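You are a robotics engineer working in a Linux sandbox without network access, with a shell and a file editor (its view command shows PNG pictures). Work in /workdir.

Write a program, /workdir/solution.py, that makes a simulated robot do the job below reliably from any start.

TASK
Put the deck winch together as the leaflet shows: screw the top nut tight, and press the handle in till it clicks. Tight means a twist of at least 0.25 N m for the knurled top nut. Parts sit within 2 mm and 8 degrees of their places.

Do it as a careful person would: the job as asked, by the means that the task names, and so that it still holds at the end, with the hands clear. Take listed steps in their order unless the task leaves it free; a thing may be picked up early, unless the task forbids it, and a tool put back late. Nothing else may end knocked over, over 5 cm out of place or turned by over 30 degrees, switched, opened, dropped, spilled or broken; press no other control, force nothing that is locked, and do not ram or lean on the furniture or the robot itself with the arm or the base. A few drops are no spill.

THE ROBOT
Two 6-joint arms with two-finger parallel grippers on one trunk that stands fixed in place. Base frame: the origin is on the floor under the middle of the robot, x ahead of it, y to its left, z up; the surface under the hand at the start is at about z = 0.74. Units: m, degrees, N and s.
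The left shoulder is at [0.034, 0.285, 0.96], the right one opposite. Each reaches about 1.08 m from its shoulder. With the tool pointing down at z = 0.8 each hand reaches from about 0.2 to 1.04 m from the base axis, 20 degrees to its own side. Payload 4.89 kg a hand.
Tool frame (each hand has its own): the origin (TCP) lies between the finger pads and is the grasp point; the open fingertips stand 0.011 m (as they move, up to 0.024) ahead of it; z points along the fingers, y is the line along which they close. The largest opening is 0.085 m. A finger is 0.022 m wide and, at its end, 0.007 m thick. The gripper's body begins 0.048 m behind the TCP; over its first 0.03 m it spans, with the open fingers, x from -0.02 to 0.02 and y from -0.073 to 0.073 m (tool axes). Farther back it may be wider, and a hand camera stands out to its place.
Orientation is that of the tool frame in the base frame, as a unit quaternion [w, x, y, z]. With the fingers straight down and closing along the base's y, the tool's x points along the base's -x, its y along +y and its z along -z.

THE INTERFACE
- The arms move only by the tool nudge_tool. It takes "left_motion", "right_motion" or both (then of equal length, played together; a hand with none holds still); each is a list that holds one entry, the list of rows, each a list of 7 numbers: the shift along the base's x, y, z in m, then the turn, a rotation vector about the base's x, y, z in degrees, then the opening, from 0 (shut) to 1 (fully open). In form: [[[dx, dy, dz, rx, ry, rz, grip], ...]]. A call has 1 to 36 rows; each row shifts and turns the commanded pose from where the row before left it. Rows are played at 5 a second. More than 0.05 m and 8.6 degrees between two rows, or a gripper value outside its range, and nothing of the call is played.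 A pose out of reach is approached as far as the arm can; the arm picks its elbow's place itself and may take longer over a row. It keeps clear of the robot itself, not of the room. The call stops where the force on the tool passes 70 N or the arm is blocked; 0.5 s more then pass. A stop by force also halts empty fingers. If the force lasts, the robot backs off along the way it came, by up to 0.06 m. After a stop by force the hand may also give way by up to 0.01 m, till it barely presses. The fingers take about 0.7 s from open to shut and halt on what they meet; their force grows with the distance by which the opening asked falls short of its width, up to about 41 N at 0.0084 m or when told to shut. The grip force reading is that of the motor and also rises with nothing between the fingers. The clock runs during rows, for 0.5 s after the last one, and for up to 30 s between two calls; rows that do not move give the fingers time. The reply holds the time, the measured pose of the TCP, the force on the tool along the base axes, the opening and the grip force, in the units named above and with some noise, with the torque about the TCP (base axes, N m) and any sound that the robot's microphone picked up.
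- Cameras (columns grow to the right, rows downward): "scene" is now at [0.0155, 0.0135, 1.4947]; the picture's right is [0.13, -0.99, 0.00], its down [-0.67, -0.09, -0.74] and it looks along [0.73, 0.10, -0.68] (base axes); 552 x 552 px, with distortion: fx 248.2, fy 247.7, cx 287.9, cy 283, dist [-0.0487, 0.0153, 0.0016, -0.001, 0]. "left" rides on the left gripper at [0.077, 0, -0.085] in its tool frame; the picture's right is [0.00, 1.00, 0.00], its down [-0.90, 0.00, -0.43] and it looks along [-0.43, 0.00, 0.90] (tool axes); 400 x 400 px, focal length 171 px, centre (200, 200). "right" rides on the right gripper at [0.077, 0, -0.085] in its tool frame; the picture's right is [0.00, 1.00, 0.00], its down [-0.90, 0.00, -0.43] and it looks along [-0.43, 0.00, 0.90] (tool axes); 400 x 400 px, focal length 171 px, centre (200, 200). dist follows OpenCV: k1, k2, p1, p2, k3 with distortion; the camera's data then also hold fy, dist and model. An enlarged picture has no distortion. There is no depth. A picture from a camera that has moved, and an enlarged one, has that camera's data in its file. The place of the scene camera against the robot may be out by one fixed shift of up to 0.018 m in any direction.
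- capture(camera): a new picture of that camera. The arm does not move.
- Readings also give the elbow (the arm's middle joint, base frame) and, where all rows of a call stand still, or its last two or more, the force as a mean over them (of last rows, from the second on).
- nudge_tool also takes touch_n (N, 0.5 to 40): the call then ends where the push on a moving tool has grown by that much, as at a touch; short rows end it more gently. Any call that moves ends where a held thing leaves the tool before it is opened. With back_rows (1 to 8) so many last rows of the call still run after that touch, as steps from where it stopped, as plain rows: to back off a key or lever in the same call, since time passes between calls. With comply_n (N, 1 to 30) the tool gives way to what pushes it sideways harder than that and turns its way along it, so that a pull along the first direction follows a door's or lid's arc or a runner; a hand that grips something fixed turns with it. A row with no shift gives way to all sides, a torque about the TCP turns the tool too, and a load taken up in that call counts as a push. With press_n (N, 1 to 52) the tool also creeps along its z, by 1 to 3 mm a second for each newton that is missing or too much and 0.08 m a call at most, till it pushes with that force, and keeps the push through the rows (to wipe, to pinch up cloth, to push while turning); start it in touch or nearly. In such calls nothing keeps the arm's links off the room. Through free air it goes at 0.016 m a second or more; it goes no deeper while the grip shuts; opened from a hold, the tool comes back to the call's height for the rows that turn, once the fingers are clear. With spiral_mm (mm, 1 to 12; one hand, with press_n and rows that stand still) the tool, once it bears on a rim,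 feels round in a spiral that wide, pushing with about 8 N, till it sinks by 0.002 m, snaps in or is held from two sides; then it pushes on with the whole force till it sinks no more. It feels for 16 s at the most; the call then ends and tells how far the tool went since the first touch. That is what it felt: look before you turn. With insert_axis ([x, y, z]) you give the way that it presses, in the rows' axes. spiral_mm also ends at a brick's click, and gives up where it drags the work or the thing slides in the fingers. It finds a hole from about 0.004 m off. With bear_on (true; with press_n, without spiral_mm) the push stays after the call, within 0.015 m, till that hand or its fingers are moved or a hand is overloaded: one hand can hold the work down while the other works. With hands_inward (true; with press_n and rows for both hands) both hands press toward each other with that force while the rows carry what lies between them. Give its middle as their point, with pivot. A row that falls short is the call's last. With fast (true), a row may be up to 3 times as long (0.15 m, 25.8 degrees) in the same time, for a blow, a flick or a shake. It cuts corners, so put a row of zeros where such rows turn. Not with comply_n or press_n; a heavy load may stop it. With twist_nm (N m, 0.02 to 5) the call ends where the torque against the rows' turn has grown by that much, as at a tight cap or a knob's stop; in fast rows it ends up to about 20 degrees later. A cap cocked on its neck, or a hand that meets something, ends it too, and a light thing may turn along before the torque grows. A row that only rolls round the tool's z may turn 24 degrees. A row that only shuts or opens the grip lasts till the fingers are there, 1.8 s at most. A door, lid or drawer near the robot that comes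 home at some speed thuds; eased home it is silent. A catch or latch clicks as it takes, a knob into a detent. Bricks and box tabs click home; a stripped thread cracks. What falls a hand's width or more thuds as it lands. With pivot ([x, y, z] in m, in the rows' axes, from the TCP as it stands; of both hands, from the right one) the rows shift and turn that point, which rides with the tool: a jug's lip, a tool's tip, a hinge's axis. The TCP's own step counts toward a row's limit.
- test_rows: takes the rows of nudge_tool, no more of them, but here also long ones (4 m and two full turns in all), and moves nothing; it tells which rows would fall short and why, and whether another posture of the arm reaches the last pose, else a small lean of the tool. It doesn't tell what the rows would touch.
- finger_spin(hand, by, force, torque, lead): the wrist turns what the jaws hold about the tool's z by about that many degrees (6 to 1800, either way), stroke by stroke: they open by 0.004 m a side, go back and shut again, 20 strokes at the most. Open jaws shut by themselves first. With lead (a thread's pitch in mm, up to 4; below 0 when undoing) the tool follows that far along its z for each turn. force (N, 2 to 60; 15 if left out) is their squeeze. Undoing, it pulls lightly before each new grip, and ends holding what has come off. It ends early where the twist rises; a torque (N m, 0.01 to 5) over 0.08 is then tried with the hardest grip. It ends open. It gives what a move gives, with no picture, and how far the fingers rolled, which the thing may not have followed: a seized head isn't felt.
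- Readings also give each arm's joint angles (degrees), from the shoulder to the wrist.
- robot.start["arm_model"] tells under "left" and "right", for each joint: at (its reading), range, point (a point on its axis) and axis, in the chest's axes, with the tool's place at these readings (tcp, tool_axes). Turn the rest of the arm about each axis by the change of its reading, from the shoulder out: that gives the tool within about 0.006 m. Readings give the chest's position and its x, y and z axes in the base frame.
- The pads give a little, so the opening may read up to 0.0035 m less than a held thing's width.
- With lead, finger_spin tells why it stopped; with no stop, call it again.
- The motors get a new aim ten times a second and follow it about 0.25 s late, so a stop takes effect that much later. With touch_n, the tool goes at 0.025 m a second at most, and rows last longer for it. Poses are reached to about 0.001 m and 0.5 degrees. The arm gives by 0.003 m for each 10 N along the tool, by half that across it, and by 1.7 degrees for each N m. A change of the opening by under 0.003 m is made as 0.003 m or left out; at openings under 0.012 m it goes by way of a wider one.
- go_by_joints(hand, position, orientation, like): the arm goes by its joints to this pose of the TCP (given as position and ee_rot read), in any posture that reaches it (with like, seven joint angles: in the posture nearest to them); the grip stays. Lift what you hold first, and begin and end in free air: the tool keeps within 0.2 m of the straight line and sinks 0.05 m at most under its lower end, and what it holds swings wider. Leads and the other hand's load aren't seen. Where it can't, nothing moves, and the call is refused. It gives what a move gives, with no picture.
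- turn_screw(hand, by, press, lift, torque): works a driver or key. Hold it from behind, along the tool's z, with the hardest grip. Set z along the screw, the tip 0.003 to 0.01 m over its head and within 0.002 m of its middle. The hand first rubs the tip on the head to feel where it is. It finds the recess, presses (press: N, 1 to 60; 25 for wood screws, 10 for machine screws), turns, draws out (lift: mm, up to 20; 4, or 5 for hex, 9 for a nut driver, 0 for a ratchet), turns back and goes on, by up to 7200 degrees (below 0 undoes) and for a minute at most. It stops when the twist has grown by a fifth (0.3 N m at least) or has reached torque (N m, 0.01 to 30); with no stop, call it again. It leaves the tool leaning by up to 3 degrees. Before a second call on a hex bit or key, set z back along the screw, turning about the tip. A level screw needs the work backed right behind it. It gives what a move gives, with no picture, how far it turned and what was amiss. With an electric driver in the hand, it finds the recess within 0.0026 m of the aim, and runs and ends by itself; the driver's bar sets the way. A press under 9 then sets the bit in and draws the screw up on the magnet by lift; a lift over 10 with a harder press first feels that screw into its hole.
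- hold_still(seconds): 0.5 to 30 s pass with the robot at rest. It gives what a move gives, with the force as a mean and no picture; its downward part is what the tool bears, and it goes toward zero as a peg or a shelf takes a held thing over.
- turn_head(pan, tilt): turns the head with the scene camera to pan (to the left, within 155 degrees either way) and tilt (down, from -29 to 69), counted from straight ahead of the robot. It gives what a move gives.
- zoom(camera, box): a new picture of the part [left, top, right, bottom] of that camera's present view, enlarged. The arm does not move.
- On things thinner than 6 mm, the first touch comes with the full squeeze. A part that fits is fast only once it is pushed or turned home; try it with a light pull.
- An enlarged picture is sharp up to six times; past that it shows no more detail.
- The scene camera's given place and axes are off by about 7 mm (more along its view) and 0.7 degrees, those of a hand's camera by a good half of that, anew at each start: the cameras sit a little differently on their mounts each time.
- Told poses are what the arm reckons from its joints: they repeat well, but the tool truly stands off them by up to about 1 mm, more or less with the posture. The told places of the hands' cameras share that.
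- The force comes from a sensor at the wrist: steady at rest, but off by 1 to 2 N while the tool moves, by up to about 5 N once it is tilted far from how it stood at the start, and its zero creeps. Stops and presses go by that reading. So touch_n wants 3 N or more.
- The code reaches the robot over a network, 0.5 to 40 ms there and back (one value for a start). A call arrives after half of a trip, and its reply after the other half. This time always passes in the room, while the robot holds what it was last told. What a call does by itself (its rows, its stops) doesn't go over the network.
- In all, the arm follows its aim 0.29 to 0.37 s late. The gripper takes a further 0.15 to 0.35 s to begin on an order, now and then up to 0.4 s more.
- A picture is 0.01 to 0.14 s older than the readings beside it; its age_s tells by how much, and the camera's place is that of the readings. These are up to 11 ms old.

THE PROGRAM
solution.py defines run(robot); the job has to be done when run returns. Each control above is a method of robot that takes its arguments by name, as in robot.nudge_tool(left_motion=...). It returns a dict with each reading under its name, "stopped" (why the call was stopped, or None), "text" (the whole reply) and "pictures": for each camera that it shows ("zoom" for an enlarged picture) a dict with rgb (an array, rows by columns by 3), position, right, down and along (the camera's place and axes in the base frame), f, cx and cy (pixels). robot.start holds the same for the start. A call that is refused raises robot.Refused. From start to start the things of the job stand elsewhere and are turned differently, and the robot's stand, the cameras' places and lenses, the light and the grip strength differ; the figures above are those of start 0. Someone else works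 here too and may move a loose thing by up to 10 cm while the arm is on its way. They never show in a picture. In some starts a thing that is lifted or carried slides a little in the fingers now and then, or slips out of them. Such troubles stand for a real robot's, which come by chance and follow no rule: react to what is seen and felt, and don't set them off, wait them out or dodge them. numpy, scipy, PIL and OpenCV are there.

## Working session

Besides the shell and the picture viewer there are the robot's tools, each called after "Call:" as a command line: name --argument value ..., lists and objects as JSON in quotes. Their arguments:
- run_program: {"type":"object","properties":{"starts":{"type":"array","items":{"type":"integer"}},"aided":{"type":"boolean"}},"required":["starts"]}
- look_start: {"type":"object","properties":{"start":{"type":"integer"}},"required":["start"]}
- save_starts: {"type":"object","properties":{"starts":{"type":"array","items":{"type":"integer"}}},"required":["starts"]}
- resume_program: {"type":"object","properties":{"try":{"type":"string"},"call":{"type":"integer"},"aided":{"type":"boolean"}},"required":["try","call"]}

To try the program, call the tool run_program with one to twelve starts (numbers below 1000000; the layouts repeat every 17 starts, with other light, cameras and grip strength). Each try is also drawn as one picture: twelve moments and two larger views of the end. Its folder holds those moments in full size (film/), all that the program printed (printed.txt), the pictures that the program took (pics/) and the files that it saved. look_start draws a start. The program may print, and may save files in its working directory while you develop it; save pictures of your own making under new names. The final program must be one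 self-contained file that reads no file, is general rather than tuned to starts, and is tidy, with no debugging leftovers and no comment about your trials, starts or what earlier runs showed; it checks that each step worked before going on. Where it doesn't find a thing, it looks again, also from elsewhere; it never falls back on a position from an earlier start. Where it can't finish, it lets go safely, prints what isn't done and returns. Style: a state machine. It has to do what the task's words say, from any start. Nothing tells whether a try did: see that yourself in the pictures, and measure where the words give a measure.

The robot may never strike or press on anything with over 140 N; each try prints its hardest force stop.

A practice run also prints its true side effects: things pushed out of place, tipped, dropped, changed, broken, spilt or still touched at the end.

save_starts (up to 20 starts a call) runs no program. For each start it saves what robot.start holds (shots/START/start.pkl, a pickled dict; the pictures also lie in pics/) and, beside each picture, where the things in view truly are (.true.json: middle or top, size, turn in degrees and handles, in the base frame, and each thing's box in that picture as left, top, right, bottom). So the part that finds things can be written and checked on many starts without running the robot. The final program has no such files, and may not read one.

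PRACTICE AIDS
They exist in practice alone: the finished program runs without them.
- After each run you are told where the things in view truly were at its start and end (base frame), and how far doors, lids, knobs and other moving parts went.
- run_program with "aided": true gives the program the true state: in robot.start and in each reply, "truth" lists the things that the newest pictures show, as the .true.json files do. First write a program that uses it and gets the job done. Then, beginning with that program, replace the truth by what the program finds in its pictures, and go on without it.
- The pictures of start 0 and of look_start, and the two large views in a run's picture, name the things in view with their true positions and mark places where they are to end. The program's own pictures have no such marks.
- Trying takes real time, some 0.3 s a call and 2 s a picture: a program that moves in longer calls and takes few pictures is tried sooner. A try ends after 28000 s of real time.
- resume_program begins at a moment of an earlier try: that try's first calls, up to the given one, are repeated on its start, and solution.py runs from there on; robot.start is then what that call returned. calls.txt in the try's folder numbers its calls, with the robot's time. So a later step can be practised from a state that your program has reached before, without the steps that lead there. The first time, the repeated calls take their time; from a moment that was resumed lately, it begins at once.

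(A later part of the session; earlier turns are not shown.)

```bash
cd /workdir && cat src/c_vision.py src/c_wfind.py
```

```text
# ---------------------------------------------------------------- pictures

# Colours as soft ranges of (lightness, warmth, greenness), each counted from the bench top's.
ANY, NEUTRAL = (-9, -8, 8, 9), (-0.11, -0.06, 0.03, 0.08)
COLOURS = {'dark': ((-9, -8, -0.3, 0), (-0.2, -0.1, 0.45, 0.6), NEUTRAL),
           'black': ((-9, -8, -0.45, -0.2), (0, 0.1, 0.33, 0.45), NEUTRAL),
           'steel': ((-0.65, -0.4, 8, 9), (0.06, 0.13, 0.32, 0.45), NEUTRAL),
           'white': ((-0.15, 0.1, 8, 9), (0.13, 0.2, 0.42, 0.5), NEUTRAL),
           'paper': ((-0.9, -0.55, 8, 9), (0.13, 0.2, 0.42, 0.5), NEUTRAL),
           'wood': (ANY, (0.4, 0.48, 0.7, 0.8), (-0.06, -0.02, 0.05, 0.09)),
           'brown': (ANY, (0.5, 0.68, 1.05, 1.2), (-0.12, -0.07, 0.02, 0.05)),
           'brass': (ANY, (0.7, 0.85, 8, 9), (0, 0.03, 0.11, 0.15)),
           'gold': (ANY, (0.45, 0.7, 8, 9), (0.06, 0.11, 8, 9)),
           'red': (ANY, (0.45, 0.7, 8, 9), (-9, -8, -0.17, -0.1))}
CHANNELS = np.float32([[1 / 3, 1 / 3, 1 / 3], [1, 0, -1], [-0.5, 1, -0.5]])


def sample(image, pixels):
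    pixels = np.asarray(pixels, np.float32)
    return cv2.remap(image, pixels[..., 0], pixels[..., 1], cv2.INTER_LINEAR)


def spread_out(weights, count):
    """Indices of about so many items, evenly spaced by weight."""
    total = np.cumsum(weights)
    return np.searchsorted(total, (np.arange(count) + 0.5) / count * total[-1]) if len(total) else np.zeros(0, int)


class View:
    """A picture and the pose of the camera that took it."""

    def __init__(self, rgb, focal, centre, frame, screens=()):
        self.rgb, self.focal, self.centre, self.frame = rgb, focal, np.array(centre, float), frame
        self.screens = screens
        self.width = len(rgb)
        self.bench_tint, self.colour_weight, self.height_doubt = np.zeros(3, np.float32), 0.8, 0
        self._colours, self._depths, self._shrunk = {}, {}, {}

    @property
    def eye(self):
        return self.frame[:3, 3]

    def project(self, points):
        local = within(self.frame, points)
        depth = np.maximum(local[..., 2], MM)
        return self.focal * local[..., :2] / depth[..., None] + self.centre, depth

    def ray(self, pixels):
        slopes = (np.asarray(pixels) - self.centre) / self.focal
        return np.concatenate([slopes, np.ones_like(slopes[..., :1])], -1) @ self.frame[:3, :3].T

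    def at_height(self, pixels, height):
        ray = self.ray(pixels)
        return self.eye + ray * (height - self.eye[2]) / ray[..., 2:]

    def pixels_per_metre(self, point):
        return self.focal / self.project(point)[1]

    def holds(self, pixels, border=2):
        return ((pixels > border) & (pixels < self.width - 1 - border)).all(-1)

    def shrunk(self, body, pixels):
        """The picture made so small that a body spans about so many pixels."""
        width = 20 * round(self.width * pixels / (body.shape.size * self.pixels_per_metre(body.middle)) / 20)
        if not 30 < width < 0.8 * self.width:
            return self
        if width not in self._shrunk:
            scale = width / self.width
            small = View(cv2.resize(self.rgb, (width, width), interpolation=cv2.INTER_AREA), self.focal * scale,
                         (self.centre + 0.5) * scale - 0.5, self.frame, self.screens)
            small.bench_tint, small.colour_weight = self.bench_tint, self.colour_weight
            self._shrunk[width] = small
        return self._shrunk[width]

    @cached_property
    def tint(self):
        return cv2.GaussianBlur(np.log(self.rgb.astype(np.float32) + 20) @ CHANNELS.T, (0, 0), 0.9)

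    def balance(self, known=None):
        """Takes the bench top's tint, which is the commonest bluish one, as the zero of all colours."""
        tints = self.tint[::4, ::4].reshape(-1, 3)
        if known is None:
            warmth = np.sort(tints[:, 1])[:len(tints) // 2]
            window = len(warmth) // 3
            commonest = warmth[np.argmin(warmth[window:] - warmth[:-window]) + window // 2]
            known = np.median(tints[abs(tints[:, 1] - commonest) < 0.03], 0)
        self.bench_tint = known
        return known

    def colour(self, name):
        """How well each pixel agrees with a named colour, from 0 to 1."""
        if name not in self._colours:
            relative = (self.tint - self.bench_tint).transpose(2, 0, 1)
            self._colours[name] = np.prod([np.minimum(ramp(channel, a, b), ramp(channel, d, c))
                                           for channel, (a, b, c, d) in zip(relative, COLOURS[name])], 0)
        return self._colours[name]

    @cached_property
    def gradients(self):
        """Each pixel's edge energy, and the same resolved along twice the edge's angle."""
        weighted = self.tint * np.float32([1, 1.6, 1.6])
        across, down = (cv2.Sobel(weighted, -1, *order, scale=1 / 8) for order in ((1, 0), (0, 1)))
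        return np.dstack([(across ** 2 + down ** 2).sum(2), (across ** 2 - down ** 2).sum(2), 2 * (across * down).sum(2)])

    @cached_property
    def faint(self):
        """The energy below which an edge counts for little."""
        return 0.018 ** 2 + 6 * float(np.percentile(self.gradients[::3, ::3, 0], 30))

    @cached_property
    def grain(self):
        return self.gradients[..., 1:] / (self.gradients[..., :1] + self.faint)

    @cached_property
    def soft_grain(self):
        return cv2.GaussianBlur(self.grain, (0, 0), 1.2)

    def depth_map(self, body):
        """Coarse depths of a body's near side: the map, its corner and the size of a cell."""
        pixels, depth = self.project(body.points)
        cell = max(1.0, 1.5 * body.shape.spacing * self.focal / max(depth.min(), 0.05))
        pixels = np.clip(pixels, -2 * cell, self.width + 2 * cell)
        corner = pixels.min(0) - 2 * cell
        cells = ((pixels - corner) / cell).astype(int)
        depths = np.full(cells.max(0) + 3, 9, np.float32)
        np.minimum.at(depths.reshape(-1), cells[:, 0] * depths.shape[1] + cells[:, 1], depth.astype(np.float32))
        return cv2.dilate(depths, cv2.getStructuringElement(cv2.MORPH_CROSS, (3, 3))), corner, cell

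    def visible(self, points, own=None, others=()):
        """Which points are in the picture and hidden by neither a body nor the hand."""
        pixels, depth = self.project(points)
        seen = self.holds(pixels)
        for body in others:
            if body not in self._depths:
                self._depths[body] = self.depth_map(body) if self.holds(self.project(body.points[::9])[0]).any() else None
        maps = [(self._depths[body], body) for body in others if self._depths[body]]
        for (depths, corner, cell), body in maps + ([(self.depth_map(own), own)] if own else []):
            cells = np.clip(((pixels - corner) / cell).astype(int), 0, np.array(depths.shape) - 1)
            seen &= depth < depths[cells[:, 0], cells[:, 1]] + 2 * body.shape.spacing
        for frame, low, high in self.screens:
            eye = within(frame, self.eye)
            bounds = (np.array([low, high])[:, None] - eye) / (within(frame, points) - eye + 1e-9)
            seen &= bounds.min(0).max(1) > np.minimum(bounds.max(0).min(1), 1)
        return seen


class Outline:
    """What a body would show in a view: points on its edges and on its faces."""

    def __init__(self, body, view, others=(), count=160):
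        shape, eye = body.shape, within(body.frame, view.eye)
        one, other = (((eye - shape.edge_points) * side).sum(1) > 0 for side in shape.edge_sides)
        edges = np.flatnonzero((one != other) | (one & shape.sharp))
        shown = length(np.cross(shape.edge_steps[edges], unit(eye - shape.edge_points[edges])))
        edges = edges[spread_out(shown, count)]
        facing = (unit(eye - shape.points) * shape.normals).sum(1)
        skyward = ramp(shape.normals @ body.frame[2, :3], -0.02, 0.6)
        faces = spread_out(np.maximum(facing, 0) * np.where(shape.colours == 'steel', skyward + 1e-3, 1), count // 2)

        points = carry(body.frame, np.r_[shape.edge_points[edges], shape.points[faces]])
        seen = view.visible(points, body, others)
        edges, faces = edges[seen[:len(edges)]], faces[seen[len(edges):]]
        self.view, self.share = view, seen[-(count // 2):].mean()
        self.points, face_points = np.split(points[seen], [len(edges)])
        self.pixels, self.face_pixels = view.project(self.points)[0], view.project(face_points)[0]
        self.face_colours = shape.colours[faces]
        along = unit(view.project(self.points + shape.edge_steps[edges] @ body.frame[:3, :3].T)[0] - self.pixels)
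        self.normals = along[:, ::-1] * [1, -1]
        self.doubled = np.c_[self.normals[:, 0] ** 2 - self.normals[:, 1] ** 2, 2 * self.normals.prod(1)]

    @property
    def usable(self):
        return len(self.points) >= 8 and len(self.face_pixels) >= 4

    def agreement(self, shifts=np.zeros((1, 2)), soft=False):
        """How well the edges and the colours match the picture, for each shift in pixels."""
        if not self.usable:
            return np.zeros((2, len(shifts)))
        grain = sample(self.view.soft_grain if soft else self.view.grain, self.pixels[:, None] + shifts)
        colours = [sample(self.view.colour(name), self.face_pixels[self.face_colours == name][:, None] + shifts)
                   for name in set(self.face_colours)]
        return np.array([(grain * self.doubled[:, None]).sum(2).mean(0), np.concatenate(colours).mean(0)])

    def score(self, shifts=np.zeros((1, 2)), soft=False):
        edges, colours = self.agreement(shifts, soft)
        return (edges + 0.15) * (1 - self.view.colour_weight * (1 - colours)) * ramp(self.share, 0, 0.4)

    def matches(self, reach):
        """For each edge point, the nearest good edge of the picture within so many pixels, and a weight."""
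        steps = np.arange(-np.ceil(reach) - 1, np.ceil(reach) + 2)
        lines = self.pixels[:, None] + steps[:, None] * self.normals[:, None]
        aside = self.normals[:, None, ::-1] * [1.5, -1.5]
        energy = np.mean([sample(self.view.gradients, lines + side * aside) for side in (-1, 0, 1)], 0)
        aligned = (energy[..., 1:] * self.doubled[:, None]).sum(2)
        height = np.sqrt(np.maximum(energy[..., 0] + aligned, 0))
        before, here, after = height[:, :-2], height[:, 1:-1], height[:, 2:]
        quality = np.maximum(aligned / (energy[..., 0] + 2 * self.view.faint), 0)[:, 1:-1]
        quality *= (here >= before) & (here > after)
        best = np.arange(len(lines)), (quality * np.exp(-(steps[1:-1] / reach) ** 2)).argmax(1)
        offsets = steps[1:-1][best[1]] + ((after - before) / np.maximum(2 * (2 * here - before - after), 1e-9))[best].clip(-1, 1)
        return self.pixels + offsets[:, None] * self.normals, quality[best]


def rate(body, views, others=()):
    """The body with its score over the views that show it."""
    outlines = [Outline(body, view, others) for view in views]
    weights = [outline.share + 0.15 for outline in outlines]
    return Body(body.shape, body.frame, float(np.average([outline.score()[0] for outline in outlines], weights=weights)))


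def freedom(shifts, turns, axes=np.eye(4)):
    """The ways in which a fit may move a body: so many mm along and degrees about three axes."""
    return np.kron(np.eye(2), axes[:3, :3]) * np.r_[np.array(shifts) * MM, np.radians(turns)]


ON_THE_LEVEL = freedom((20, 20, 0), (0, 0, 30))
ANY_WAY = freedom((20, 20, 10), (20, 20, 20))


def fit(body, views, ways, others=(), reaches=(5, 4, 3, 2, 2)):
    """Moves a body till its edges lie on those of the pictures."""
    pivot, start, amounts = body.middle, body, np.zeros(6)
    for reach in reaches:
        outlines = [outline for view in views if (outline := Outline(body, view, others, 240)).usable]
        found = [(outline, within(body.frame, outline.points), *outline.matches(reach)) for outline in outlines]
        for slack in reach, reach / 2, reach / 3:
            stiffness, pull = 8 * np.eye(6), -8 * amounts
            for outline, local, targets, weights in found:
                view, points = outline.view, carry(body.frame, local)
                pixels, depth = view.project(points)
                gaps = ((targets - pixels) * outline.normals).sum(1)
                outward = ((pixels - view.centre) * outline.normals).sum(1)
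                slopes = np.c_[view.focal * outline.normals, -outward] / depth[:, None] @ view.frame[:3, :3].T
                rows = np.c_[slopes, np.cross(points - body.middle, slopes)] @ ways
                weighted = rows.T * (weights / (1 + (gaps / slack) ** 2))
                stiffness += weighted @ rows
                pull += weighted @ gaps
            amounts = amounts + np.linalg.solve(stiffness, pull)
            motion = ways @ amounts
            body = start.moved(shift(motion[:3]) @ turn_about(pivot, np.degrees(motion[3:])))
    return rate(body, views, others)


def slide(body, view, reach, others=()):
    """The body at its best place within a level distance, keeping its attitude."""
    span = min(reach * view.pixels_per_metre(body.middle), 90)
    steps = np.arange(-np.ceil(span / 1.5), np.ceil(span / 1.5) + 1) * 1.5
    shifts = np.stack(np.meshgrid(steps, steps), -1).reshape(-1, 2)
    scores = Outline(body, view, others, 90).score(shifts, soft=True)
    place = view.at_height(view.project(body.middle)[0] + shifts[scores.argmax()], body.middle[2])
    return Body(body.shape, shift(place - body.middle) @ body.frame, float(scores.max()))


def best_of(bodies, count=None):
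    ranked = sorted(bodies, key=lambda body: -body.score)
    return ranked[:count] if count else ranked[0]

# ---------------------------------------------------------------- recognising things

UPRIGHT = [(0, 0)]
TUMBLED = {**dict.fromkeys((AXLE, GEAR, WASHER, BEARING, SPACER, RING, NUT), [(30, 0), (90, 0)]),
           PAWL: [(90, PAWL_TAPER)], DRUM: [(111, 0), (20, 0)],
           HANDLE: [(0, 0), (90, 0), (-90, 0), (45, 0), (-45, 0), (0, 15), (40, 15), (-40, 15)]}
PROPPED = {**dict.fromkeys((AXLE, GEAR, WASHER, BEARING, SPACER, RING, NUT), [(15, 0), (50, 0), (70, 0)]),
           PAWL: [*itertools.product(range(0, 180, 30), (-45, -15, 15, 45)), (90, -75), (90, -90)]}
GREYS = ('dark', 'black', 'steel', 'white', 'paper')
LIKELY, SURE = 0.45, 0.7
MAT = np.array([(-0.405, -0.595), (0.35, 0.595)])


def attitudes(shape, tips):
    """Turns that tip a shape by given angles about its x and its y, and then head it every way."""
    for roll, pitch in tips:
        for yaw in range(0, 360 if roll or pitch else max(shape.period, 1), 10 if shape.size > 0.15 else 15):
            yield turn(yaw * Z) @ turn(pitch * Y) @ turn(roll * X)


def levels(place, radius, bodies):
    """The heights of the low, level surfaces near a place."""
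    tops = [body.points[(body.shape.normals @ body.frame[2, :3] > 0.99) & (length(body.points[:, :2] - place[:2]) < radius), 2]
            for body in bodies if length(body.middle - place) < body.shape.size + radius]
    heights = np.concatenate(tops + [[TABLE]])
    return heights[heights < TABLE + 0.06]


def inside_mat(places, base):
    """How far places lie inside the mat to which the winch base is bolted."""
    offsets = places[..., :2] - base.frame[:2, 3]
    return np.minimum(offsets - MAT[0], MAT[1] - offsets).min(-1)


def spots(view, shapes, known):
    """The middles of the patches of some shapes' colour on the mat that no known body accounts for."""
    colour, radius = shapes[0].cue, min(min(shape.size / 7, 0.01 if shape is HANDLE else 0.05) for shape in shapes)
    places = view.at_height((np.indices((80, 80)).T.reshape(-1, 2) + 0.5) * view.width / 80, TABLE + radius)
    free = view.visible(places, others=[body for body in known if body.shape is LEAFLET])
    free &= (abs(places[:, :2] - [0.72, 0]) < [0.45, 0.72]).all(1)
    covered = np.zeros(view.rgb.shape[:2], np.uint8)
    for body in known:
        if body.shape is BASE:
            free &= inside_mat(places, body) > radius
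        compact = body.shape.size < 0.1 or body.shape is DRUM
        pixels = view.project(body.points[compact | np.isin(body.shape.colours, GREYS if colour in GREYS else colour)])[0]
        if len(pixels := np.int32(pixels[view.holds(pixels, 0)])):
            dots = np.zeros_like(covered)
            dots[pixels[:, 1], pixels[:, 0]] = 1
            if compact:
                cv2.fillConvexPoly(dots, cv2.convexHull(pixels), 1)
            girth = 2 * int(min(body.shape.spacing * view.pixels_per_metre(body.middle), 20)) + 5
            covered |= cv2.dilate(dots, np.ones((girth, girth), np.uint8))
    free = cv2.resize(np.float32(free).reshape(80, 80), covered.shape) * (1 - covered)
    blur = max(1.5, 0.7 * radius * view.pixels_per_metre(np.median(places, 0)))
    density = cv2.GaussianBlur(view.colour(colour) * free, (0, 0), min(blur, 40))
    for _ in range(6):
        _, peak, _, pixel = cv2.minMaxLoc(density)
        if peak < 0.17:
            return
        yield np.array(pixel, float)
        cv2.circle(density, pixel, int(3.5 * blur), 0, -1)


def covers(bodies, view, pixel):
    return any(length(view.project(body.points)[0] - pixel).min() < 6 for body in bodies)


def refine(body, views, ways, others):
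    """Fits a body to shrunk pictures first, and then to finer ones."""
    for pixels in 80, 260:
        body = fit(body, [view.shrunk(body, pixels) for view in views], ways, others, (3, 3, 2, 2))
    return body


def recognise(shape, tips, pixel, view, others):
    """The best fit of a shape, tipped in one of the given ways, to what lies at a pixel."""
    guesses = []
    level = levels(view.at_height(pixel, TABLE + 0.02), 0.008, others).max()
    for attitude in attitudes(shape, tips):
        points = carry(attitude, shape.points)
        patch = points[(shape.colours == shape.colours[0]) & (shape.normals @ attitude[2, :3] > 0.3)].mean(0)
        foot = TABLE if shape.size > 0.15 else level
        guesses.append(Body(shape, shift(view.at_height(pixel, foot + patch[2] - points[:, 2].min()) - patch) @ attitude))
    small = view.shrunk(guesses[0], 60)
    slid = [slide(guess, small, (0.2 if tips is UPRIGHT else 0.25) * shape.size, others) for guess in guesses]
    ways = ANY_WAY if tips is not UPRIGHT or shape is HANDLE else freedom((20, 20, view.height_doubt), (0, 0, 30))
    best = best_of(refine(guess, [view], ways, others) for guess in best_of(slid, 4))
    return best if tips is UPRIGHT or shape is HANDLE else Body(shape, best.frame, 0.87 * best.score)


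@cache
def clash(one, other):
    """Whether two bodies claim the same room."""
    if length(one.middle - other.middle) > (one.shape.size + other.shape.size) / 2:
        return False
    small, large = sorted((one, other), key=lambda body: body.shape.size)
    return np.median(KDTree(large.points).query(small.points[::7])[0]) < 0.004 + 0.08 * small.shape.size


def distinct(bodies, wanted):
    """The likeliest of the bodies, no more than are wanted and none that clashes with a better one."""
    kept = []
    for body in sorted(bodies, key=lambda body: -body.score):
        if (body.score > LIKELY and not any(clash(body, other) for other in kept)
                and sum(other.shape is body.shape for other in kept) < wanted.count(body.shape)):
            kept.append(body)
    return kept


def take_stock(wanted, views, known):
    """Finds as many of the wanted shapes, which share a colour, as the views show."""
    shapes, found = list(dict.fromkeys(wanted)), []
    trials = [(shape, UPRIGHT) for shape in shapes]
    trials += [(shape, tips[shape]) for tips in (TUMBLED, PROPPED) for shape in shapes if shape in tips]
    seeds = [(view, pixel) for view in views for pixel in spots(view, shapes, known)]
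    for (shape, tips), (view, pixel) in itertools.product(trials, seeds):
        sure = [body for body in found if body.score > SURE and (tips is not UPRIGHT or body.shape is shape)]
        if sum(body.shape is shape for body in sure) < wanted.count(shape) and not covers(sure, view, pixel):
            found = distinct(found + [recognise(shape, tips, pixel, view, known)], wanted)
    return found
```

```bash
cd /workdir && cat src/d_reach.py src/e_arm.py
```

```text
# ---------------------------------------------------------------- reach and clearance

WIDEST = 0.085
TRUNK = np.linspace([0.08, 0, 0.8], [0.08, 0, 1.5], 8)
JOINT_LIMITS = np.array([(-100, 100), (-60, 100), (7, 150), (-40, 190), (35, 145), (-168, 168)]).T


def links(joints, side):
    """The frames of the elbow, the first and the last wrist joint, and the tool."""
    pan, lift, bend, pitch, sway, roll = joints
    elbow = shift([0.06, 0.42 * side, 0.96]) @ turn(-side * pan * Z) @ turn(lift * Y) @ shift(0.425 * Z)
    wrist = elbow @ turn(bend * Y) @ shift(0.392 * Z) @ turn(-pitch * Y)
    flange = wrist @ shift([0.1, -0.134 * side, 0]) @ turn(side * (sway - 90) * X) @ turn(side * roll * Z)
    return elbow, wrist, flange, flange @ turn(180 * Y) @ shift(0.242 * Z)


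def solve(tool, side):
    """The joint angles that bring the tool to a pose; out of reach, the elbow comes out straight."""
    x, y, z = carry(tool, -0.242 * Z) - [0.06, 0.42 * side, 0.96]
    out = np.sqrt(max(x * x + y * y - 0.134 ** 2, 0))
    pan = heading([x, y]) + heading([out, 0.134 * side])
    hand = turn(-pan * Z)[:3, :3] @ tool[:3, :3] * [-1, 1, -1]
    dip = np.arctan2(hand[0, 2], hand[2, 2])
    out, z = out - 0.1 * np.cos(dip), z + 0.1 * np.sin(dip)
    bend = np.arccos(np.clip((out * out + z * z - 0.425 ** 2 - 0.392 ** 2) / (2 * 0.425 * 0.392), -1, 1))
    lift = np.arctan2(out, z) - np.arctan2(0.392 * np.sin(bend), 0.425 + 0.392 * np.cos(bend))
    sway, roll = np.arcsin(np.clip(-hand[1, 2], -1, 1)), np.arctan2(hand[1, 0], hand[1, 1])
    return np.degrees([-side * np.radians(pan), lift, bend, lift + bend - dip, np.pi / 2 + side * sway, side * roll])


def in_limits(joints):
    return bool(((joints > JOINT_LIMITS[0]) & (joints < JOINT_LIMITS[1])).all())


def strain(joints):
    """How awkward a posture is."""
    if not in_limits(joints):
        return np.inf
    return abs(joints[5]) / 500 + abs(joints[4] - 90) / 150 + 0.7 * ramp(joints[2], 35, 7)


def fingertip(opening):
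    """How far the fingertips stand ahead of the TCP."""
    return np.sqrt(0.05715 ** 2 - (opening / 2 - 0.0064) ** 2) - 0.03345


def hand_boxes(opening):
    """The hand as boxes in the tool frame, each given by its low and its high corner."""
    half, tip = opening / 2 / MM, fingertip(opening) / MM
    finger = [(-11, 11, half, half + 7.5, tip - 38, tip), (-12, 12, half, half + 13.5, tip - 45, tip - 6),
              (-18, 18, half, half + 31, tip - 62, tip - 39), (-20, 20, 0.6 * half + 1.5, max(half + 31, 69), -95, tip - 55)]
    boxes = finger + [(x0, x1, -y1, -y0, z0, z1) for x0, x1, y0, y1, z0, z1 in finger] + [
        (-20, 20, -42, 42, -100, -48), (-38, 38, -38, 38, -170, -98), (-57, -30, -15, 15, -120, -80),
        (65, 101, -16, 16, -116, -80), (38, 75, -16, 16, -126, -100)]
    return np.array(boxes).reshape(-1, 3, 2).transpose(0, 2, 1) * MM


def skeleton(joints, side):
    """Points along the forearm and the wrist, whose skin lies some 0.05 m from them."""
    elbow, wrist, flange, tool = links(joints, side)
    bones = [(elbow[:3, 3], wrist[:3, 3]), carry(wrist, [0.02 * side * Y, -0.134 * side * Y]),
             (carry(wrist, [-0.01, -0.134 * side, 0]), flange[:3, 3]), carry(tool, [-0.265 * Z, -0.19 * Z])]
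    return np.concatenate([np.linspace(*bone, count) for bone, count in zip(bones, (9, 5, 4, 3))])


class Clutter:
    """The things that an arm has to keep clear of, how far off their places may be, and how low the hand may go."""

    def __init__(self, bodies, other_arm, doubt=0.0, floor=TABLE):
        points = np.concatenate([body.points for body in bodies] + [[9 * Z]])
        self.points = points[points[:, 2] > floor + 0.5 * MM]
        self.tree, self.other_arm = KDTree(self.points), KDTree(np.r_[other_arm, TRUNK])
        self.base = next((body for body in bodies if body.shape is BASE), None)
        self.doubt, self.floor, self.horizon = doubt, floor, 0.03 + doubt

    def distance(self, points, radius=0.0):
        return self.tree.query(points, distance_upper_bound=self.horizon + radius)[0].min() - radius - self.doubt

    def hand_height(self, tool, opening):
        return tool[2, 3] + (hand_boxes(opening) * tool[2, :3]).min(1).sum(1).min() - self.floor

    def hand_gap(self, tool, opening):
        near = within(tool, self.points[self.tree.query_ball_point(carry(tool, -0.07 * Z), 0.115 + self.horizon)])
        near = np.ascontiguousarray(near.T, np.float32)
        return min(np.maximum(low[:, None] - near, near - high[:, None]).max(0).min(initial=self.horizon)
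                   for low, high in np.float32(hand_boxes(opening))) - self.doubt

    def arm_gap(self, joints, side):
        bones, tool = skeleton(joints, side), links(joints, side)[-1]
        extremes = np.r_[bones, carry(tool, [(0, 0, 0), (0.06, 0, -0.1), (0, 0.03, -0.06), (0, -0.03, -0.06)])]
        fence = np.maximum(inside_mat(extremes, self.base), extremes[:, 2] - TABLE - 0.25).min() if self.base else 1
        return min(self.distance(bones, 0.05), fence + 0.01, self.other_arm.query(extremes)[0].min() - 0.14)

    def body_gap(self, body):
        points = body.points[::len(body.points) // 400 + 1]
        return min(self.distance(points), points[:, 2].min() - self.floor)


# ---------------------------------------------------------------- one arm with its hand and camera

MOUNT = shift([0.077, 0, -0.085]) @ turn(-25.4 * Y) @ turn(90 * Z)
STILL = np.zeros(6)
BERTH = 0.016
PARKED = np.array([-27, -15, 105, 90, 90, 0.0])


class Trouble(Exception):
    """A step did not work out."""


def picture_frame(picture):
    axes = np.array([picture['right'], picture['down'], picture['along']]).T
    return pose(Rotation.from_matrix(axes).as_matrix(), picture['position'])


def enlarge(robot, camera, whole, point, span):
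    """An enlarged picture of so many metres round a point, as the camera tells it."""
    half = np.clip(span / 2 * whole.pixels_per_metre(point), whole.width / 12, whole.width / 2)
    middle = np.clip(whole.project(point)[0], half, whole.width - half)
    picture = robot.zoom(camera=camera, box=np.r_[middle - half, middle + half].tolist())['pictures']['zoom']
    return View(picture['rgb'], picture['f'], (picture['cx'] - 0.5, picture['cy'] - 0.5), picture_frame(picture))


class Arm:
    """Moves one arm. Its poses are true ones: the arm's own reckoning is put right by the calibration."""

    def __init__(self, robot, name, side):
        self.robot, self.name, self.side = robot, name, side
        self.reply = robot.start
        picture = robot.start['pictures'][name]
        self.lens = picture['rgb'], picture['f'], (picture['cx'], picture['cy'])
        self.aim = self.told
        self.opening = WIDEST
        self.mount, self.joint_errors, self.stand = MOUNT, np.zeros(6), np.eye(4)
        self.bench_tint = None
        self.load = self.partner = None
        self.tried = []

    def read(self, key):
        return np.asarray(self.reply[f'{self.name}_{key}'], float)

    @property
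    def told(self):
        return pose(Rotation.from_quat(np.roll(self.read('ee_rot'), -1)).as_matrix(), self.read('position'))

    def true(self, told):
        return self.stand @ links(solve(told, self.side) + self.joint_errors, self.side)[-1]

    @property
    def tool(self):
        return self.true(self.told)

    @property
    def joints(self):
        return solve(self.tool, self.side)

    @property
    def width(self):
        return float(np.clip(self.read('gripper_width'), 0, WIDEST))

    @property
    def held(self):
        return self.load.moved(self.tool)

    def reluctance(self, tool):
        """How awkward a pose is, the more so if poses like it have been tried time and again."""
        joints = solve(tool, self.side)
        likeness = sum(ramp(abs(joints - other).max(), 60, 0) for other in self.tried)
        return strain(joints) + 0.5 * max(likeness - 1, 0)

    def order(self, control, **options):
        """Runs a control whose end pose is not known beforehand."""
        self.reply = self.partner.reply = control(**options)
        self.aim = self.told
        if self.load and ('left the tool' in (self.reply['stopped'] or '') or self.width < self.opening + 2 * MM):
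            raise Trouble(f'the {self.load.shape.name} slipped out of the hand')
        return self.reply

    def play(self, rows, **options):
        """Plays rows of shifts and turns; tells why they were stopped, if they were."""
        rows = [[*map(float, row), float(self.opening / WIDEST)] for row in rows]
        for first in range(0, len(rows), 36):
            if self.order(self.robot.nudge_tool, **{f'{self.name}_motion': [rows[first:first + 36]]}, **options)['stopped']:
                break
        return self.reply['stopped']

    def follow(self, tools, **options):
        """Goes through a list of poses, one to a row."""
        aims = [self.aim] + [links(solve(inverse(self.stand) @ tool, self.side) - self.joint_errors, self.side)[-1]
                             for tool in tools]
        rows = [np.r_[after[:3, 3] - before[:3, 3], turn_between(before, after)] for before, after in zip(aims, aims[1:])]
        stopped = self.play(rows + [STILL, STILL], **options)
        if not stopped:
            lag = self.told[:3, 3] - aims[-1][:3, 3]
            if length(lag) > 5 * MM:
                return 'the arm fell short'
            trust = max(0.3, ramp(length(lag), MM, 2.5 * MM))
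            self.aim = shift(trust * lag) @ turn_about(aims[-1][:3, 3], 0.3 * turn_between(aims[-1], self.told)) @ aims[-1]
        return stopped

    def glide(self, goal, step=0.012, **options):
        """Goes to a pose in a straight line."""
        start = self.true(self.aim)
        offset, twist = goal[:3, 3] - start[:3, 3], turn_between(start, goal)
        count = int(np.ceil(max(length(offset) / step, length(twist) / 5, 1)))
        return self.follow([shift(offset * part) @ turn_about(start[:3, 3], twist * part) @ start
                            for part in np.arange(1, count + 1) / count], **options)

    def rise(self, height):
        """Goes straight up; after a press, the first go is partly spent on easing the arm."""
        goal = shift(height * Z) @ self.true(self.aim)
        return self.glide(goal) and self.glide(goal)

    def set_opening(self, opening):
        self.opening = float(np.clip(opening, 0, WIDEST))
        self.play([STILL] * 4)

    def gap(self, joints, clutter):
        tool = links(joints, self.side)[-1]
        return min(clutter.arm_gap(joints, self.side), clutter.hand_gap(tool, self.width),
                   clutter.hand_height(tool, self.width), clutter.body_gap(self.load.moved(tool)) if self.load else 1)

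    def raised(self, joints, height):
        while links(joints, self.side)[-1][2, 3] < height and joints[1] > -40:
            joints = joints - [0, 1, 0, 1, 0, 0]
        return joints

    def spaced(self, start, end, fineness=1):
        """Postures from one to another, the first left out, near enough to each other for a row each."""
        tools = [links(joints, self.side)[-1] for joints in np.linspace(start, end, 9)]
        rows = max(max(length(after[:3, 3] - before[:3, 3]) / 0.035, length(turn_between(before, after)) / 7)
                   for before, after in zip(tools, tools[1:]))
        return list(np.linspace(start, end, int(np.ceil(8 * rows * fineness)) + 1)[1:])

    def low_detours(self, start, end):
        """Ways between two postures, as lists of corners, that keep a load low over the bench as far as they can."""
        first, last = (links(joints, self.side)[-1][2, 3] for joints in (start, end))
        for climb, share, rise in itertools.product((0, 0.04, 0.09), (0.8, 0.55, 0.3), (0, 0.04)):
            via = links(start + share * (end - start), self.side)[-1]
            low = solve(shift((first + rise - via[2, 3]) * Z) @ via, self.side)
            if in_limits(low):
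                yield [start, self.raised(start, first + rise), low,
                       self.raised(low, last + climb), self.raised(end, last + climb), end]

    def detours(self, start, end):
        """Ways between two postures, as lists of corners: low, over the loose things, higher still, and drawn in."""
        if self.load:
            yield from self.low_detours(start, end)
        for height, far_height in (0.16, 0.16), (0.22, 0.22), (0.3, 0.3), (0.42, 0.42), (0, 0), (0.26, 0), (0, 0.26):
            yield [start, self.raised(start, TABLE + height), self.raised(end, TABLE + far_height), end]
        drawn_in = [np.r_[joints[0], -10, 100, joints[3] - joints[1] - joints[2] + 90, joints[4:]] for joints in (start, end)]
        for height, far_height in itertools.product((0.32, 0.17, 0), repeat=2):
            yield [start, self.raised(start, TABLE + height), *drawn_in, self.raised(end, TABLE + far_height), end]

    def ways_out(self, tool, clutter, shortest):
        """Straight ways of at least a length from a pose into the open, as lists of postures, the shortest first."""
        start, step = solve(tool, self.side), 0.012
        least = min(self.gap(start, clutter), 0.01) - 1.5 * MM
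        level = [unit(np.cross(turn(yaw * Z)[:3, :3] @ tool[:3, 1], Z)) for yaw in range(0, 360, 45)]
        ways = [(unit(direction), [start]) for direction in [Z] + [aside + up * Z for up in (1.5, 0.4, 0) for aside in level]]
        while ways:
            direction, way = ways.pop(0)
            gap, onward = self.gap(way[-1], clutter), solve(shift(step * len(way) * direction) @ tool, self.side)
            if gap > BERTH + 5 * MM and step * len(way) > shortest:
                yield way
                if len(way) == 1:
                    return
            elif gap > least and in_limits(onward) and len(way) < 20:
                ways.append((direction, way + [onward]))

    def route(self, goal, clutter, exits=(0, 0.15)):
        """Postures on a way to a pose that keeps the arm, the hand and its load clear of everything, or None."""
        @cache
        def clear(start, end):
            postures = self.spaced(start, end, fineness=3)
            return all(self.gap(joints, clutter) > BERTH for joints in postures[::-5] + postures)

        for lengths in itertools.product(exits, repeat=2):
            ends = [list(itertools.islice(self.ways_out(tool, clutter, shortest), 3))
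                    for tool, shortest in zip((self.tool, goal), lengths)]
            for way_out, way_in in itertools.product(*ends):
                for corners in self.detours(way_out[-1], way_in[-1]):
                    legs = [(start, end) for start, end in zip(corners, corners[1:]) if length(end - start)]
                    if all(clear(tuple(start), tuple(end)) for start, end in legs[-1:] + legs):
                        return way_out + [joints for leg in legs for joints in self.spaced(*leg) + [leg[1]]] + way_in[::-1]
        return None

    def travel(self, goal, clutter):
        postures = self.route(goal, clutter)
        if not postures:
            raise Trouble(f'there is no clear way for the {self.name} arm')
        stopped = self.follow([links(joints, self.side)[-1] for joints in postures[1:]])
        nearly_there = length((self.tool - goal)[:3, 3]) < 0.012 and length(self.read('wrist_force')) < 6
        if self.reply['stopped'] or stopped and not nearly_there:
            raise Trouble(f'the {self.name} arm was stopped on its way: {stopped}')

    def camera(self, tool):
        """What the camera's view would be like at a pose of the tool, with both hands in its way."""
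        screens = [(tool, *box) for box in hand_boxes(self.width)[:9]]
        if self.partner.load:
            screens += [(self.partner.tool, *box) for box in hand_boxes(self.partner.width)]
        return View(*self.lens, tool @ self.mount, screens)

    def photograph(self, point, span, colour_weight=0.8):
        whole = self.camera(self.tool)
        view = enlarge(self.robot, self.name, whole, point, span)
        view.told = pose((view.frame @ inverse(MOUNT))[:3, :3], self.read('position'))
        view.frame, view.screens, view.colour_weight = self.true(view.told) @ self.mount, whole.screens, colour_weight
        self.bench_tint = view.balance(self.bench_tint)
        return view
```

```bash
cd /workdir && cat src/f_bench.py
```

```text
# ---------------------------------------------------------------- knowing the bench

def find_screw(view, guess):
    """The pixel of the middle of a pale screw head near a point of the brown plate, or None."""
    steps = np.arange(-40, 41) * 0.4
    across, along = np.meshgrid(steps, steps)
    pale = -sample(view.tint[..., 1], view.project(guess + np.dstack([across, along, 0 * across]) * MM)[0])
    smooth = cv2.GaussianBlur(pale, (0, 0), 6)[26:-26, 26:-26]
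    middle = steps[26:][list(cv2.minMaxLoc(smooth)[3])]
    for _ in range(3):
        radius = np.hypot(across - middle[0], along - middle[1])
        head, plate = pale[radius < 4], pale[(radius > 6.8) & (radius < 8.5)]
        weights = ramp((pale - np.median(plate)) / max(np.median(head) - np.median(plate), 0.2), 0.3, 0.7) * (radius < 7.5)
        if weights.sum() < 1:
            return None
        middle = np.array([np.average(across, weights=weights), np.average(along, weights=weights)])
    pixel = view.project(guess + np.r_[middle, 0] * MM)[0]
    return pixel if head.min() - plate.max() > 0.08 and view.holds(pixel, 12) else None


def sight_line(yaw, tilt):
    """A frame whose z looks down, tilted toward a heading."""
    return turn(yaw * Z) @ turn((180 - tilt) * Y)


def vantages(point, distances):
    """Tool poses from which a hand's camera sees a point, each with its line of sight."""
    for distance, yaw, tilt, lean in itertools.product(distances, range(0, 360, 30), (0, 15, 30, 45, 62), (0, -20)):
        hand, sight = sight_line(yaw, tilt + lean), sight_line(yaw, tilt)[:3, 2]
        yield shift(point - distance * sight - carry(hand, MOUNT[:3, 3])) @ hand, sight


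def along(yaw, tilt):
    """The wish for a certain line of sight."""
    return lambda sight, tool: angle(sight, sight_line(yaw, tilt)[:3, 2]) / 40


def across(view, point):
    """The wish for a line of sight that crosses that of another picture."""
    return lambda sight, tool: abs(angle(sight, point - view.eye) - 45) / 25 + angle(sight, -Z) / 120


def square_to(*directions):
    """The wish for a line of sight at right angles to some directions."""
    return lambda sight, tool: 2 * abs(unit(np.array(directions)) @ sight).sum()


def patch(middle, half):
    """Points over a level square."""
    return middle + half * np.array(list(itertools.product((-1, -0.3, 0.3, 1), (-1, -0.3, 0.3, 1), [0])))


def reversed_leaflet(body):
    return Body(body.shape, body.frame @ turn(180 * Z))


def rightside_up(body):
    """The same body in a frame whose z points up where either end will do, and whose y is level if it is round."""
    if body.axis[2] < 0 and body.shape not in (DRUM, HANDLE):
        body = body.turned_over()
    spin = heading(body.frame[2, :3]) if body.shape.period == ROUND else 0
    return Body(body.shape, body.frame @ turn(spin * Z), body.score)


def settle(body, views, others):
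    """Fits a part to crossing views; one that stands or lies on a known surface is put exactly on it."""
    sight = unit(body.middle - views[0].eye)
    foot = body.points[:, 2].min()
    trials = [body.moved(shift(sight * (height - foot) / sight[2])) for height in TABLE + np.arange(0, 0.06, 0.003)]
    trials = [rate(trial, [view.shrunk(body, 70) for view in views], others) for trial in trials]
    free = rightside_up(best_of(refine(trial, views, ANY_WAY, others) for trial in [body] + best_of(trials, 2)))
    up = free.frame[2, :3]
    on_its_flank = turn(np.sign(up[1]) * (90 + PAWL_TAPER) * Z)[:3, 0] if body.shape is PAWL else up * [1, 1, 0]
    for resting, tolerance in (free.axis, 4), (free.frame[:3, :3] @ on_its_flank, 8):
        if angle(resting, Z) < tolerance and body.shape is not HANDLE:
            level = free.moved(righting(resting, free.middle))
            drop = min(levels(free.middle, body.shape.size / 2, others) - level.points[:, 2].min(), key=abs)
            return fit(level.moved(shift(drop * Z * (abs(drop) < 2 * MM))), views, ON_THE_LEVEL, others)
    return free


KINDS = (DRUM,), (HANDLE,), (SPACER,), (NUT, GEAR), (RING, BEARING), (WASHER,), (AXLE, PAWL)


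class Bench:
    """What is known of the things on the bench, and the looking that keeps it true."""

    def __init__(self, robot):
        self.robot = robot
        self.arms = left, right = Arm(robot, 'left', 1), Arm(robot, 'right', -1)
        left.partner, right.partner = right, left
        self.base = None
        self.furniture, self.loose, self.fitted, self.mirages = [], [], [], []
        self.doubt, self.floor = 0.02, TABLE + 0.12

    def bodies(self, *without):
        return [body for body in [self.base] + self.furniture + self.loose + self.fitted if body and body not in without]

    def clutter(self, arm, *without):
        """What an arm has to avoid. The other arm counts as parked unless it holds something."""
        other = arm.partner
        joints = other.joints if other.load else PARKED
        bones = np.r_[skeleton(joints, other.side), carry(links(joints, other.side)[-1], [-0.03 * Z, 0.05 * X - 0.1 * Z])]
        unsure = [reversed_leaflet(body) for body in self.furniture if body.shape is LEAFLET and self.doubt]
        return Clutter(self.bodies(*without) + unsure + ([other.held] if other.load else []), bones, self.doubt, self.floor)

    def park(self, arm):
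        if abs(arm.joints - PARKED).max() > 3:
            arm.travel(links(PARKED, arm.side)[-1], self.clutter(arm))

    def go(self, arm, goal):
        if not arm.partner.load:
            self.park(arm.partner)
        arm.travel(goal, self.clutter(arm))

    def look(self, points, span, wish, arms=None, without=(), distances=(0.18, 0.25, 0.33, 0.42)):
        """A picture of some points from the free place that shows them and best meets a wish about the line of sight."""
        middle, probes = (points.min(0) + points.max(0)) / 2, points[::len(points) // 60 + 1] + 2 * MM * Z
        clutter = {arm: self.clutter(arm) for arm in arms or self.arms}
        others, numbers = self.bodies(*without), itertools.count()
        options = sorted((wish(sight, tool) + ramp(joints[2], 22, 7) + length(joints - arm.joints) / 400
                          + length(tool[:3, 3] - middle), next(numbers), arm, tool, False)
                         for arm in clutter for tool, sight in vantages(middle, distances)
                         if in_limits(joints := solve(tool, arm.side)))
        while options:
            cost, number, arm, tool, judged = heapq.heappop(options)
            if judged and arm.route(tool, clutter[arm]):
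                self.go(arm, tool)
                return arm.photograph(middle, span)
            if not judged and arm.gap(solve(tool, arm.side), clutter[arm]) > BERTH + 7 * MM:
                hidden = 1 - arm.camera(tool).visible(probes, others=others).mean()
                heapq.heappush(options, (cost + 2.5 * hidden, number, arm, tool, True))
        raise Trouble('no camera gets a view of the place')

    def look_at(self, body, wish, margin=0.04):
        size = body.shape.size
        return self.look(body.points, size + margin, wish, without=[body], distances=np.array([0.16, 0.23, 0.31]) + size / 2)

    def overview(self, pan, tilt):
        """Finds the base and what stands round it with the head's camera."""
        self.robot.turn_head(pan=pan, tilt=tilt)
        picture = self.robot.capture(camera='scene')['pictures']['scene']
        whole = View(picture['rgb'], picture['f'], (picture['cx'], picture['cy']), picture_frame(picture))
        view = enlarge(self.robot, 'scene', whole, np.array([0.78, 0, TABLE + 0.04]), 1.2)
        view.balance()
        view.colour_weight, view.height_doubt = 0.6, 12
        found = []
        for shapes in [BASE], [BOARD], [LEAFLET, LEAFLET]:
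            found += take_stock(shapes, [view], found)
        if found and found[0].shape is BASE:
            self.base, *self.furniture = [body.moved(shift((TABLE - body.frame[2, 3]) * Z)) for body in found]
        return len(found) == 4

    def sight_screws(self, arm, yaw, tilt):
        """Pictures the base, moves the known things to where it shows, and lists the screws seen."""
        wanted = sight_line(yaw * arm.side, tilt)
        view = self.look(patch(carry(self.base.frame, 0.025 * Z), 0.07), 0.25 + self.doubt, arms=[arm],
                         wish=lambda sight, tool: (angle(sight, wanted[:3, 2]) + angle(tool[:3, 1], wanted[:3, 1])) / 40,
                         distances=(0.22, 0.28, 0.34))
        seen = refine(slide(self.base, view.shrunk(self.base, 100), 0.01 + 2 * self.doubt), [view], ON_THE_LEVEL, ())
        if seen.score < LIKELY:
            return []
        self.furniture = [body.moved(shift(seen.middle - self.base.middle)) for body in self.furniture]
        self.base = seen
        return [(arm, view, carry(seen.frame, screw), pixel) for screw in SCREWS
                if (pixel := find_screw(view, carry(seen.frame, screw))) is not None]

    def calibrate(self, sightings):
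        """Finds the base exactly, and with it the errors of the cameras' mounts and of the joints."""
        guess = Body(BASE, shift(self.base.frame[:3, 3]) @ turn(wrap(heading(self.base.frame[:3, 0]), 180) * Z))
        screws = [SCREWS[length(carry(guess.frame, SCREWS) - place).argmin()] for _, _, place, _ in sightings]
        spreads = np.array([99, 99, 99, 0.5] + 2 * (3 * [6] + 3 * [0.6] + 5 * [0.08]))

        def misfits(unknowns):
            self.base = Body(BASE, guess.frame @ shift(np.r_[unknowns[:2], 0] * MM) @ turn(unknowns[2] * Z))
            for arm, errors in zip(self.arms, unknowns[4:].reshape(2, -1)):
                arm.stand, arm.mount = shift(unknowns[3] * MM * Z), shift(errors[:3] * MM) @ MOUNT @ turn(errors[3:6])
                arm.joint_errors = np.r_[errors[6:], 0]
            for arm, view in {sighting[:2] for sighting in sightings}:
                view.frame = arm.true(view.told) @ arm.mount
            gaps = [view.project(carry(self.base.frame, screw))[0] - pixel
                    for screw, (_, view, _, pixel) in zip(screws, sightings)]
            return np.r_[unknowns / spreads, np.ravel(gaps) / 0.25]

        solution = least_squares(misfits, 0 * spreads, loss='soft_l1', f_scale=2)
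        fitting = length(misfits(solution.x)[len(spreads):].reshape(-1, 2)) < 4
        self.furniture = [body.moved(shift(self.base.middle - guess.middle)) for body in self.furniture]
        views, yaw = {sighting[1] for sighting in sightings}, heading(self.base.frame[:3, 0])
        frames = [shift(self.base.frame[:3, 3]) @ turn(wrap(yaw + quarter, 180) * Z) for quarter in (0, 90)]
        self.base = Body(BASE, best_of(rate(Body(SEATS, frame), views) for frame in frames).frame)
        witnesses = [sighting[0] for sighting, fits in zip(sightings, fitting) if fits]
        return all(witnesses.count(arm) >= 13 for arm in self.arms)

    def survey(self):
        """Measures the furniture; only a view from the side tells for sure which way a leaflet leans."""
        for index, body in enumerate(self.furniture):
            leaning, side = body.shape is LEAFLET, np.sign(body.middle[1] - self.base.middle[1])
            view = self.look_at(body, along(50 * side, 45) if leaning else along(0, 15), margin=0.1)
            guesses = [body, reversed_leaflet(body)] if leaning else [body]
            self.furniture[index] = best_of(refine(guess, [view], ON_THE_LEVEL, self.bodies(body)) for guess in guesses)
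        self.doubt = 0.0

    def sweep(self, yaw, tilt):
        """Pictures of the whole work area."""
        tiles = [(-0.27, 0.4), (-0.03, 0.4), (0.16, 0.36), (0.19, 0.12), (-0.03, 0.14), (-0.27, 0.14)]
        return [self.look(patch(carry(self.base.frame, [x, y * arm.side, 0.02]), 0.06), 0.36, along(yaw * arm.side, tilt),
                          [arm], distances=(0.3, 0.36, 0.42)) for arm in self.arms for x, y in tiles]

    def rounds(self, place):
        """Ever wider sets of pictures in which to look for something last known at a place."""
        if place is not None:
            area = patch(np.r_[place[:2], TABLE + 0.02], 0.06)
            yield [self.look(area, 0.32, along(0, 0), distances=(0.26, 0.32, 0.38))]
            yield [self.look(area, 0.3, along(yaw, 35), distances=(0.26, 0.32, 0.38)) for yaw in (80, -80)]
        yield self.sweep(0, 0)
        area = patch(carry(self.base.frame, [0.08, 0, 0.02]), 0.06)
        yield [self.look(area, 0.32, along(yaw, 35), distances=(0.26, 0.32, 0.38)) for yaw in (80, -80)]
        yield self.sweep(-60, 30)

    def search(self, wanted, place=None):
        """Looks for parts, again and from elsewhere, till as many lie known on the bench as are wanted."""
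        for views in self.rounds(place):
            for kind in KINDS:
                self.identify([shape for shape in wanted if shape in kind], views)
                if HANDLE in kind and not any(body.shape is REST for body in self.furniture):
                    self.furniture += take_stock([REST], views, self.bodies())
            if not self.missing(wanted):
                break
        self.floor = TABLE

    def identify(self, wanted, views):
        """Takes a closer look at the patches in the views that are most like the wanted parts, till all are found."""
        visited = []
        for tipped in [True] if HANDLE in wanted else [False, True]:
            missing = self.missing(wanted)
            leads = [recognise(shape, TUMBLED[shape] if tipped else UPRIGHT, pixel, view, self.bodies())
                     for view in views if missing for pixel in spots(view, missing, self.bodies()) for shape in set(missing)]
            most_looks = len(visited) + len(missing) + 2
            for lead in sorted(leads, key=lambda lead: -lead.score):
                size, missing = lead.shape.size, self.missing(wanted)
                taken = visited + [body.middle for body in self.loose if body.shape in wanted]
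                if (lead.shape in missing and lead.score > (0.3 if tipped else 0.38) and len(visited) < most_looks
                        and all(length((lead.middle - place)[:2]) > min(size / 3, 0.03) for place in taken)):
                    visited.append(lead.middle)
                    self.follow_up(lead, missing)

    def follow_up(self, lead, wanted):
        """Notes the wanted parts that a closer picture shows at a lead; a doubtful one has to pass a second look."""
        closer = self.look_at(lead, along(0, 0), margin=0.04 + lead.shape.size / 2)
        for body in take_stock(wanted, [closer], self.bodies()):
            whole = closer.holds(closer.project(body.points)[0]).mean() > 0.85
            if whole and not any(other.shape is body.shape and clash(body, other) for other in self.mirages):
                self.loose.append(body)
                if body.score < SURE:
                    self.study(body)

    def missing(self, wanted):
        return [shape for shape in dict.fromkeys(wanted) for _ in range(wanted.count(shape) - len(self.lying(shape)))]

    def lying(self, shape):
        return [body for body in self.loose if body.shape is shape]

    def trace(self, seat):
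        """Looks whether a part has fallen into its seat or has caught on the way there, and notes it if so."""
        stations = [seat.body.moved(shift(height * Z)) for height in np.arange(0, seat.entry + 3 * MM, 3 * MM)]
        points, others = np.concatenate([station.points for station in stations]), self.bodies()
        views = [self.look(points, seat.entry + seat.body.shape.size + 0.03, along(yaw, 40)) for yaw in (45, -45)]
        trials = [rate(station, [view.shrunk(station, 50) for view in views], others) for station in stations]
        seen = best_of(refine(trial, views, ANY_WAY, others) for trial in stations[:1] + best_of(trials, 5))
        if seen.score > LIKELY:
            self.loose.insert(0, seen)

    def study(self, part):
        """Measures a part from close by. Gives it at its true place, or None if it is not there."""
        others = self.bodies(part)
        views = [self.look_at(part, along(0, 0))]
        seen = refine(slide(part, views[0].shrunk(part, 80), 0.012, others), views, ON_THE_LEVEL, others)
        if seen.score < SURE:
            seen = best_of([seen] + take_stock([part.shape], views, others))
        if seen.score > 0.8 * LIKELY:
            views.append(self.look_at(part, across(views[0], seen.middle)))
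            seen = settle(seen, views, others)
        if 0.8 * LIKELY < seen.score < SURE:
            seen = best_of([seen] + [settle(rival, views[::-1], others) for rival in take_stock([part.shape], views[1:], others)])
        if seen.score < LIKELY or seen.points[:, 2].min() < TABLE - 5 * MM:
            self.dismiss(part)
            return None
        if part.shape is NUT and seen.axis @ part.axis < 0:
            seen = seen.turned_over()  # its faces look alike, so what was known of them stands
        self.loose.remove(part)
        self.loose.insert(0, seen)
        return seen

    def dismiss(self, part):
        """Forgets a part that is not where it seemed to be, and will not be misled there again."""
        self.loose.remove(part)
        self.mirages.append(part)

    def load_unmoved(self, arm):
        """Whether, as far as the hand's own camera can tell, the held part sits as it was taken."""
        held, tool, others = arm.held, arm.tool, self.bodies()
        view = arm.photograph(held.middle, held.shape.size + 0.025, colour_weight=0.2)
        if Outline(held, view, others).share < 0.4:
            return True
        sight = unit(held.middle - view.eye)
        axes = pose(np.array([np.cross(tool[:3, 1], sight), tool[:3, 1], sight]).T)
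        small = view.shrunk(held, 70)
        slips = [rate(held.moved(shift(offset * MM * axes[:3, 0])), [small], others) for offset in range(-8, 9)]
        seen = best_of(refine(guess, [view], freedom((10, 2, 0), (2, 5, 2), axes), others) for guess in (held, best_of(slips)))
        return seen.score > LIKELY and close_to(seen, held, 1.2 * MM, 4)

    def gauge_load(self, arm):
        """Measures with both hands' cameras how the held part sits in the fingers."""
        held, tool, others, size = arm.held, arm.tool, self.bodies(), arm.load.shape.size
        views = [arm.photograph(held.middle, size + 0.04, colour_weight=0.2)]
        wish = across(views[0], held.middle) if held.shape is HANDLE else square_to(tool[:3, 1], held.middle - views[0].eye)
        views.append(self.look(held.points, size + 0.04, wish, [arm.partner], distances=np.array([0.2, 0.27, 0.34]) + size / 2))
        small, pads = [view.shrunk(held, 40) for view in views], carry(tool, 0.015 * Z)
        slips = [rate(held.moved(shift(tool[:3, :3] @ [x, 0, z] * MM) @ turn_about(pads, tilt * tool[:3, 1])), small, others)
                 for x, z, tilt in itertools.product(range(-8, 9, 2), range(-4, 11, 2), range(-30, 31, 10))]
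        held = best_of(refine(guess, views, ANY_WAY, others) for guess in [held] + best_of(slips, 4))
        if held.shape is HANDLE:
            hub = held.points[length(held.points - held.frame[:3, 3]) < 0.035]
            for yaw in -90, 10:
                with contextlib.suppress(Trouble):
                    views.append(self.look(hub, 0.11, along(yaw * arm.partner.side, 62), [arm.partner]))
            held = fit(refine(held, views, ANY_WAY, others), views, ANY_WAY, others)
        self.park(arm.partner)
        return held.moved(inverse(tool))
```

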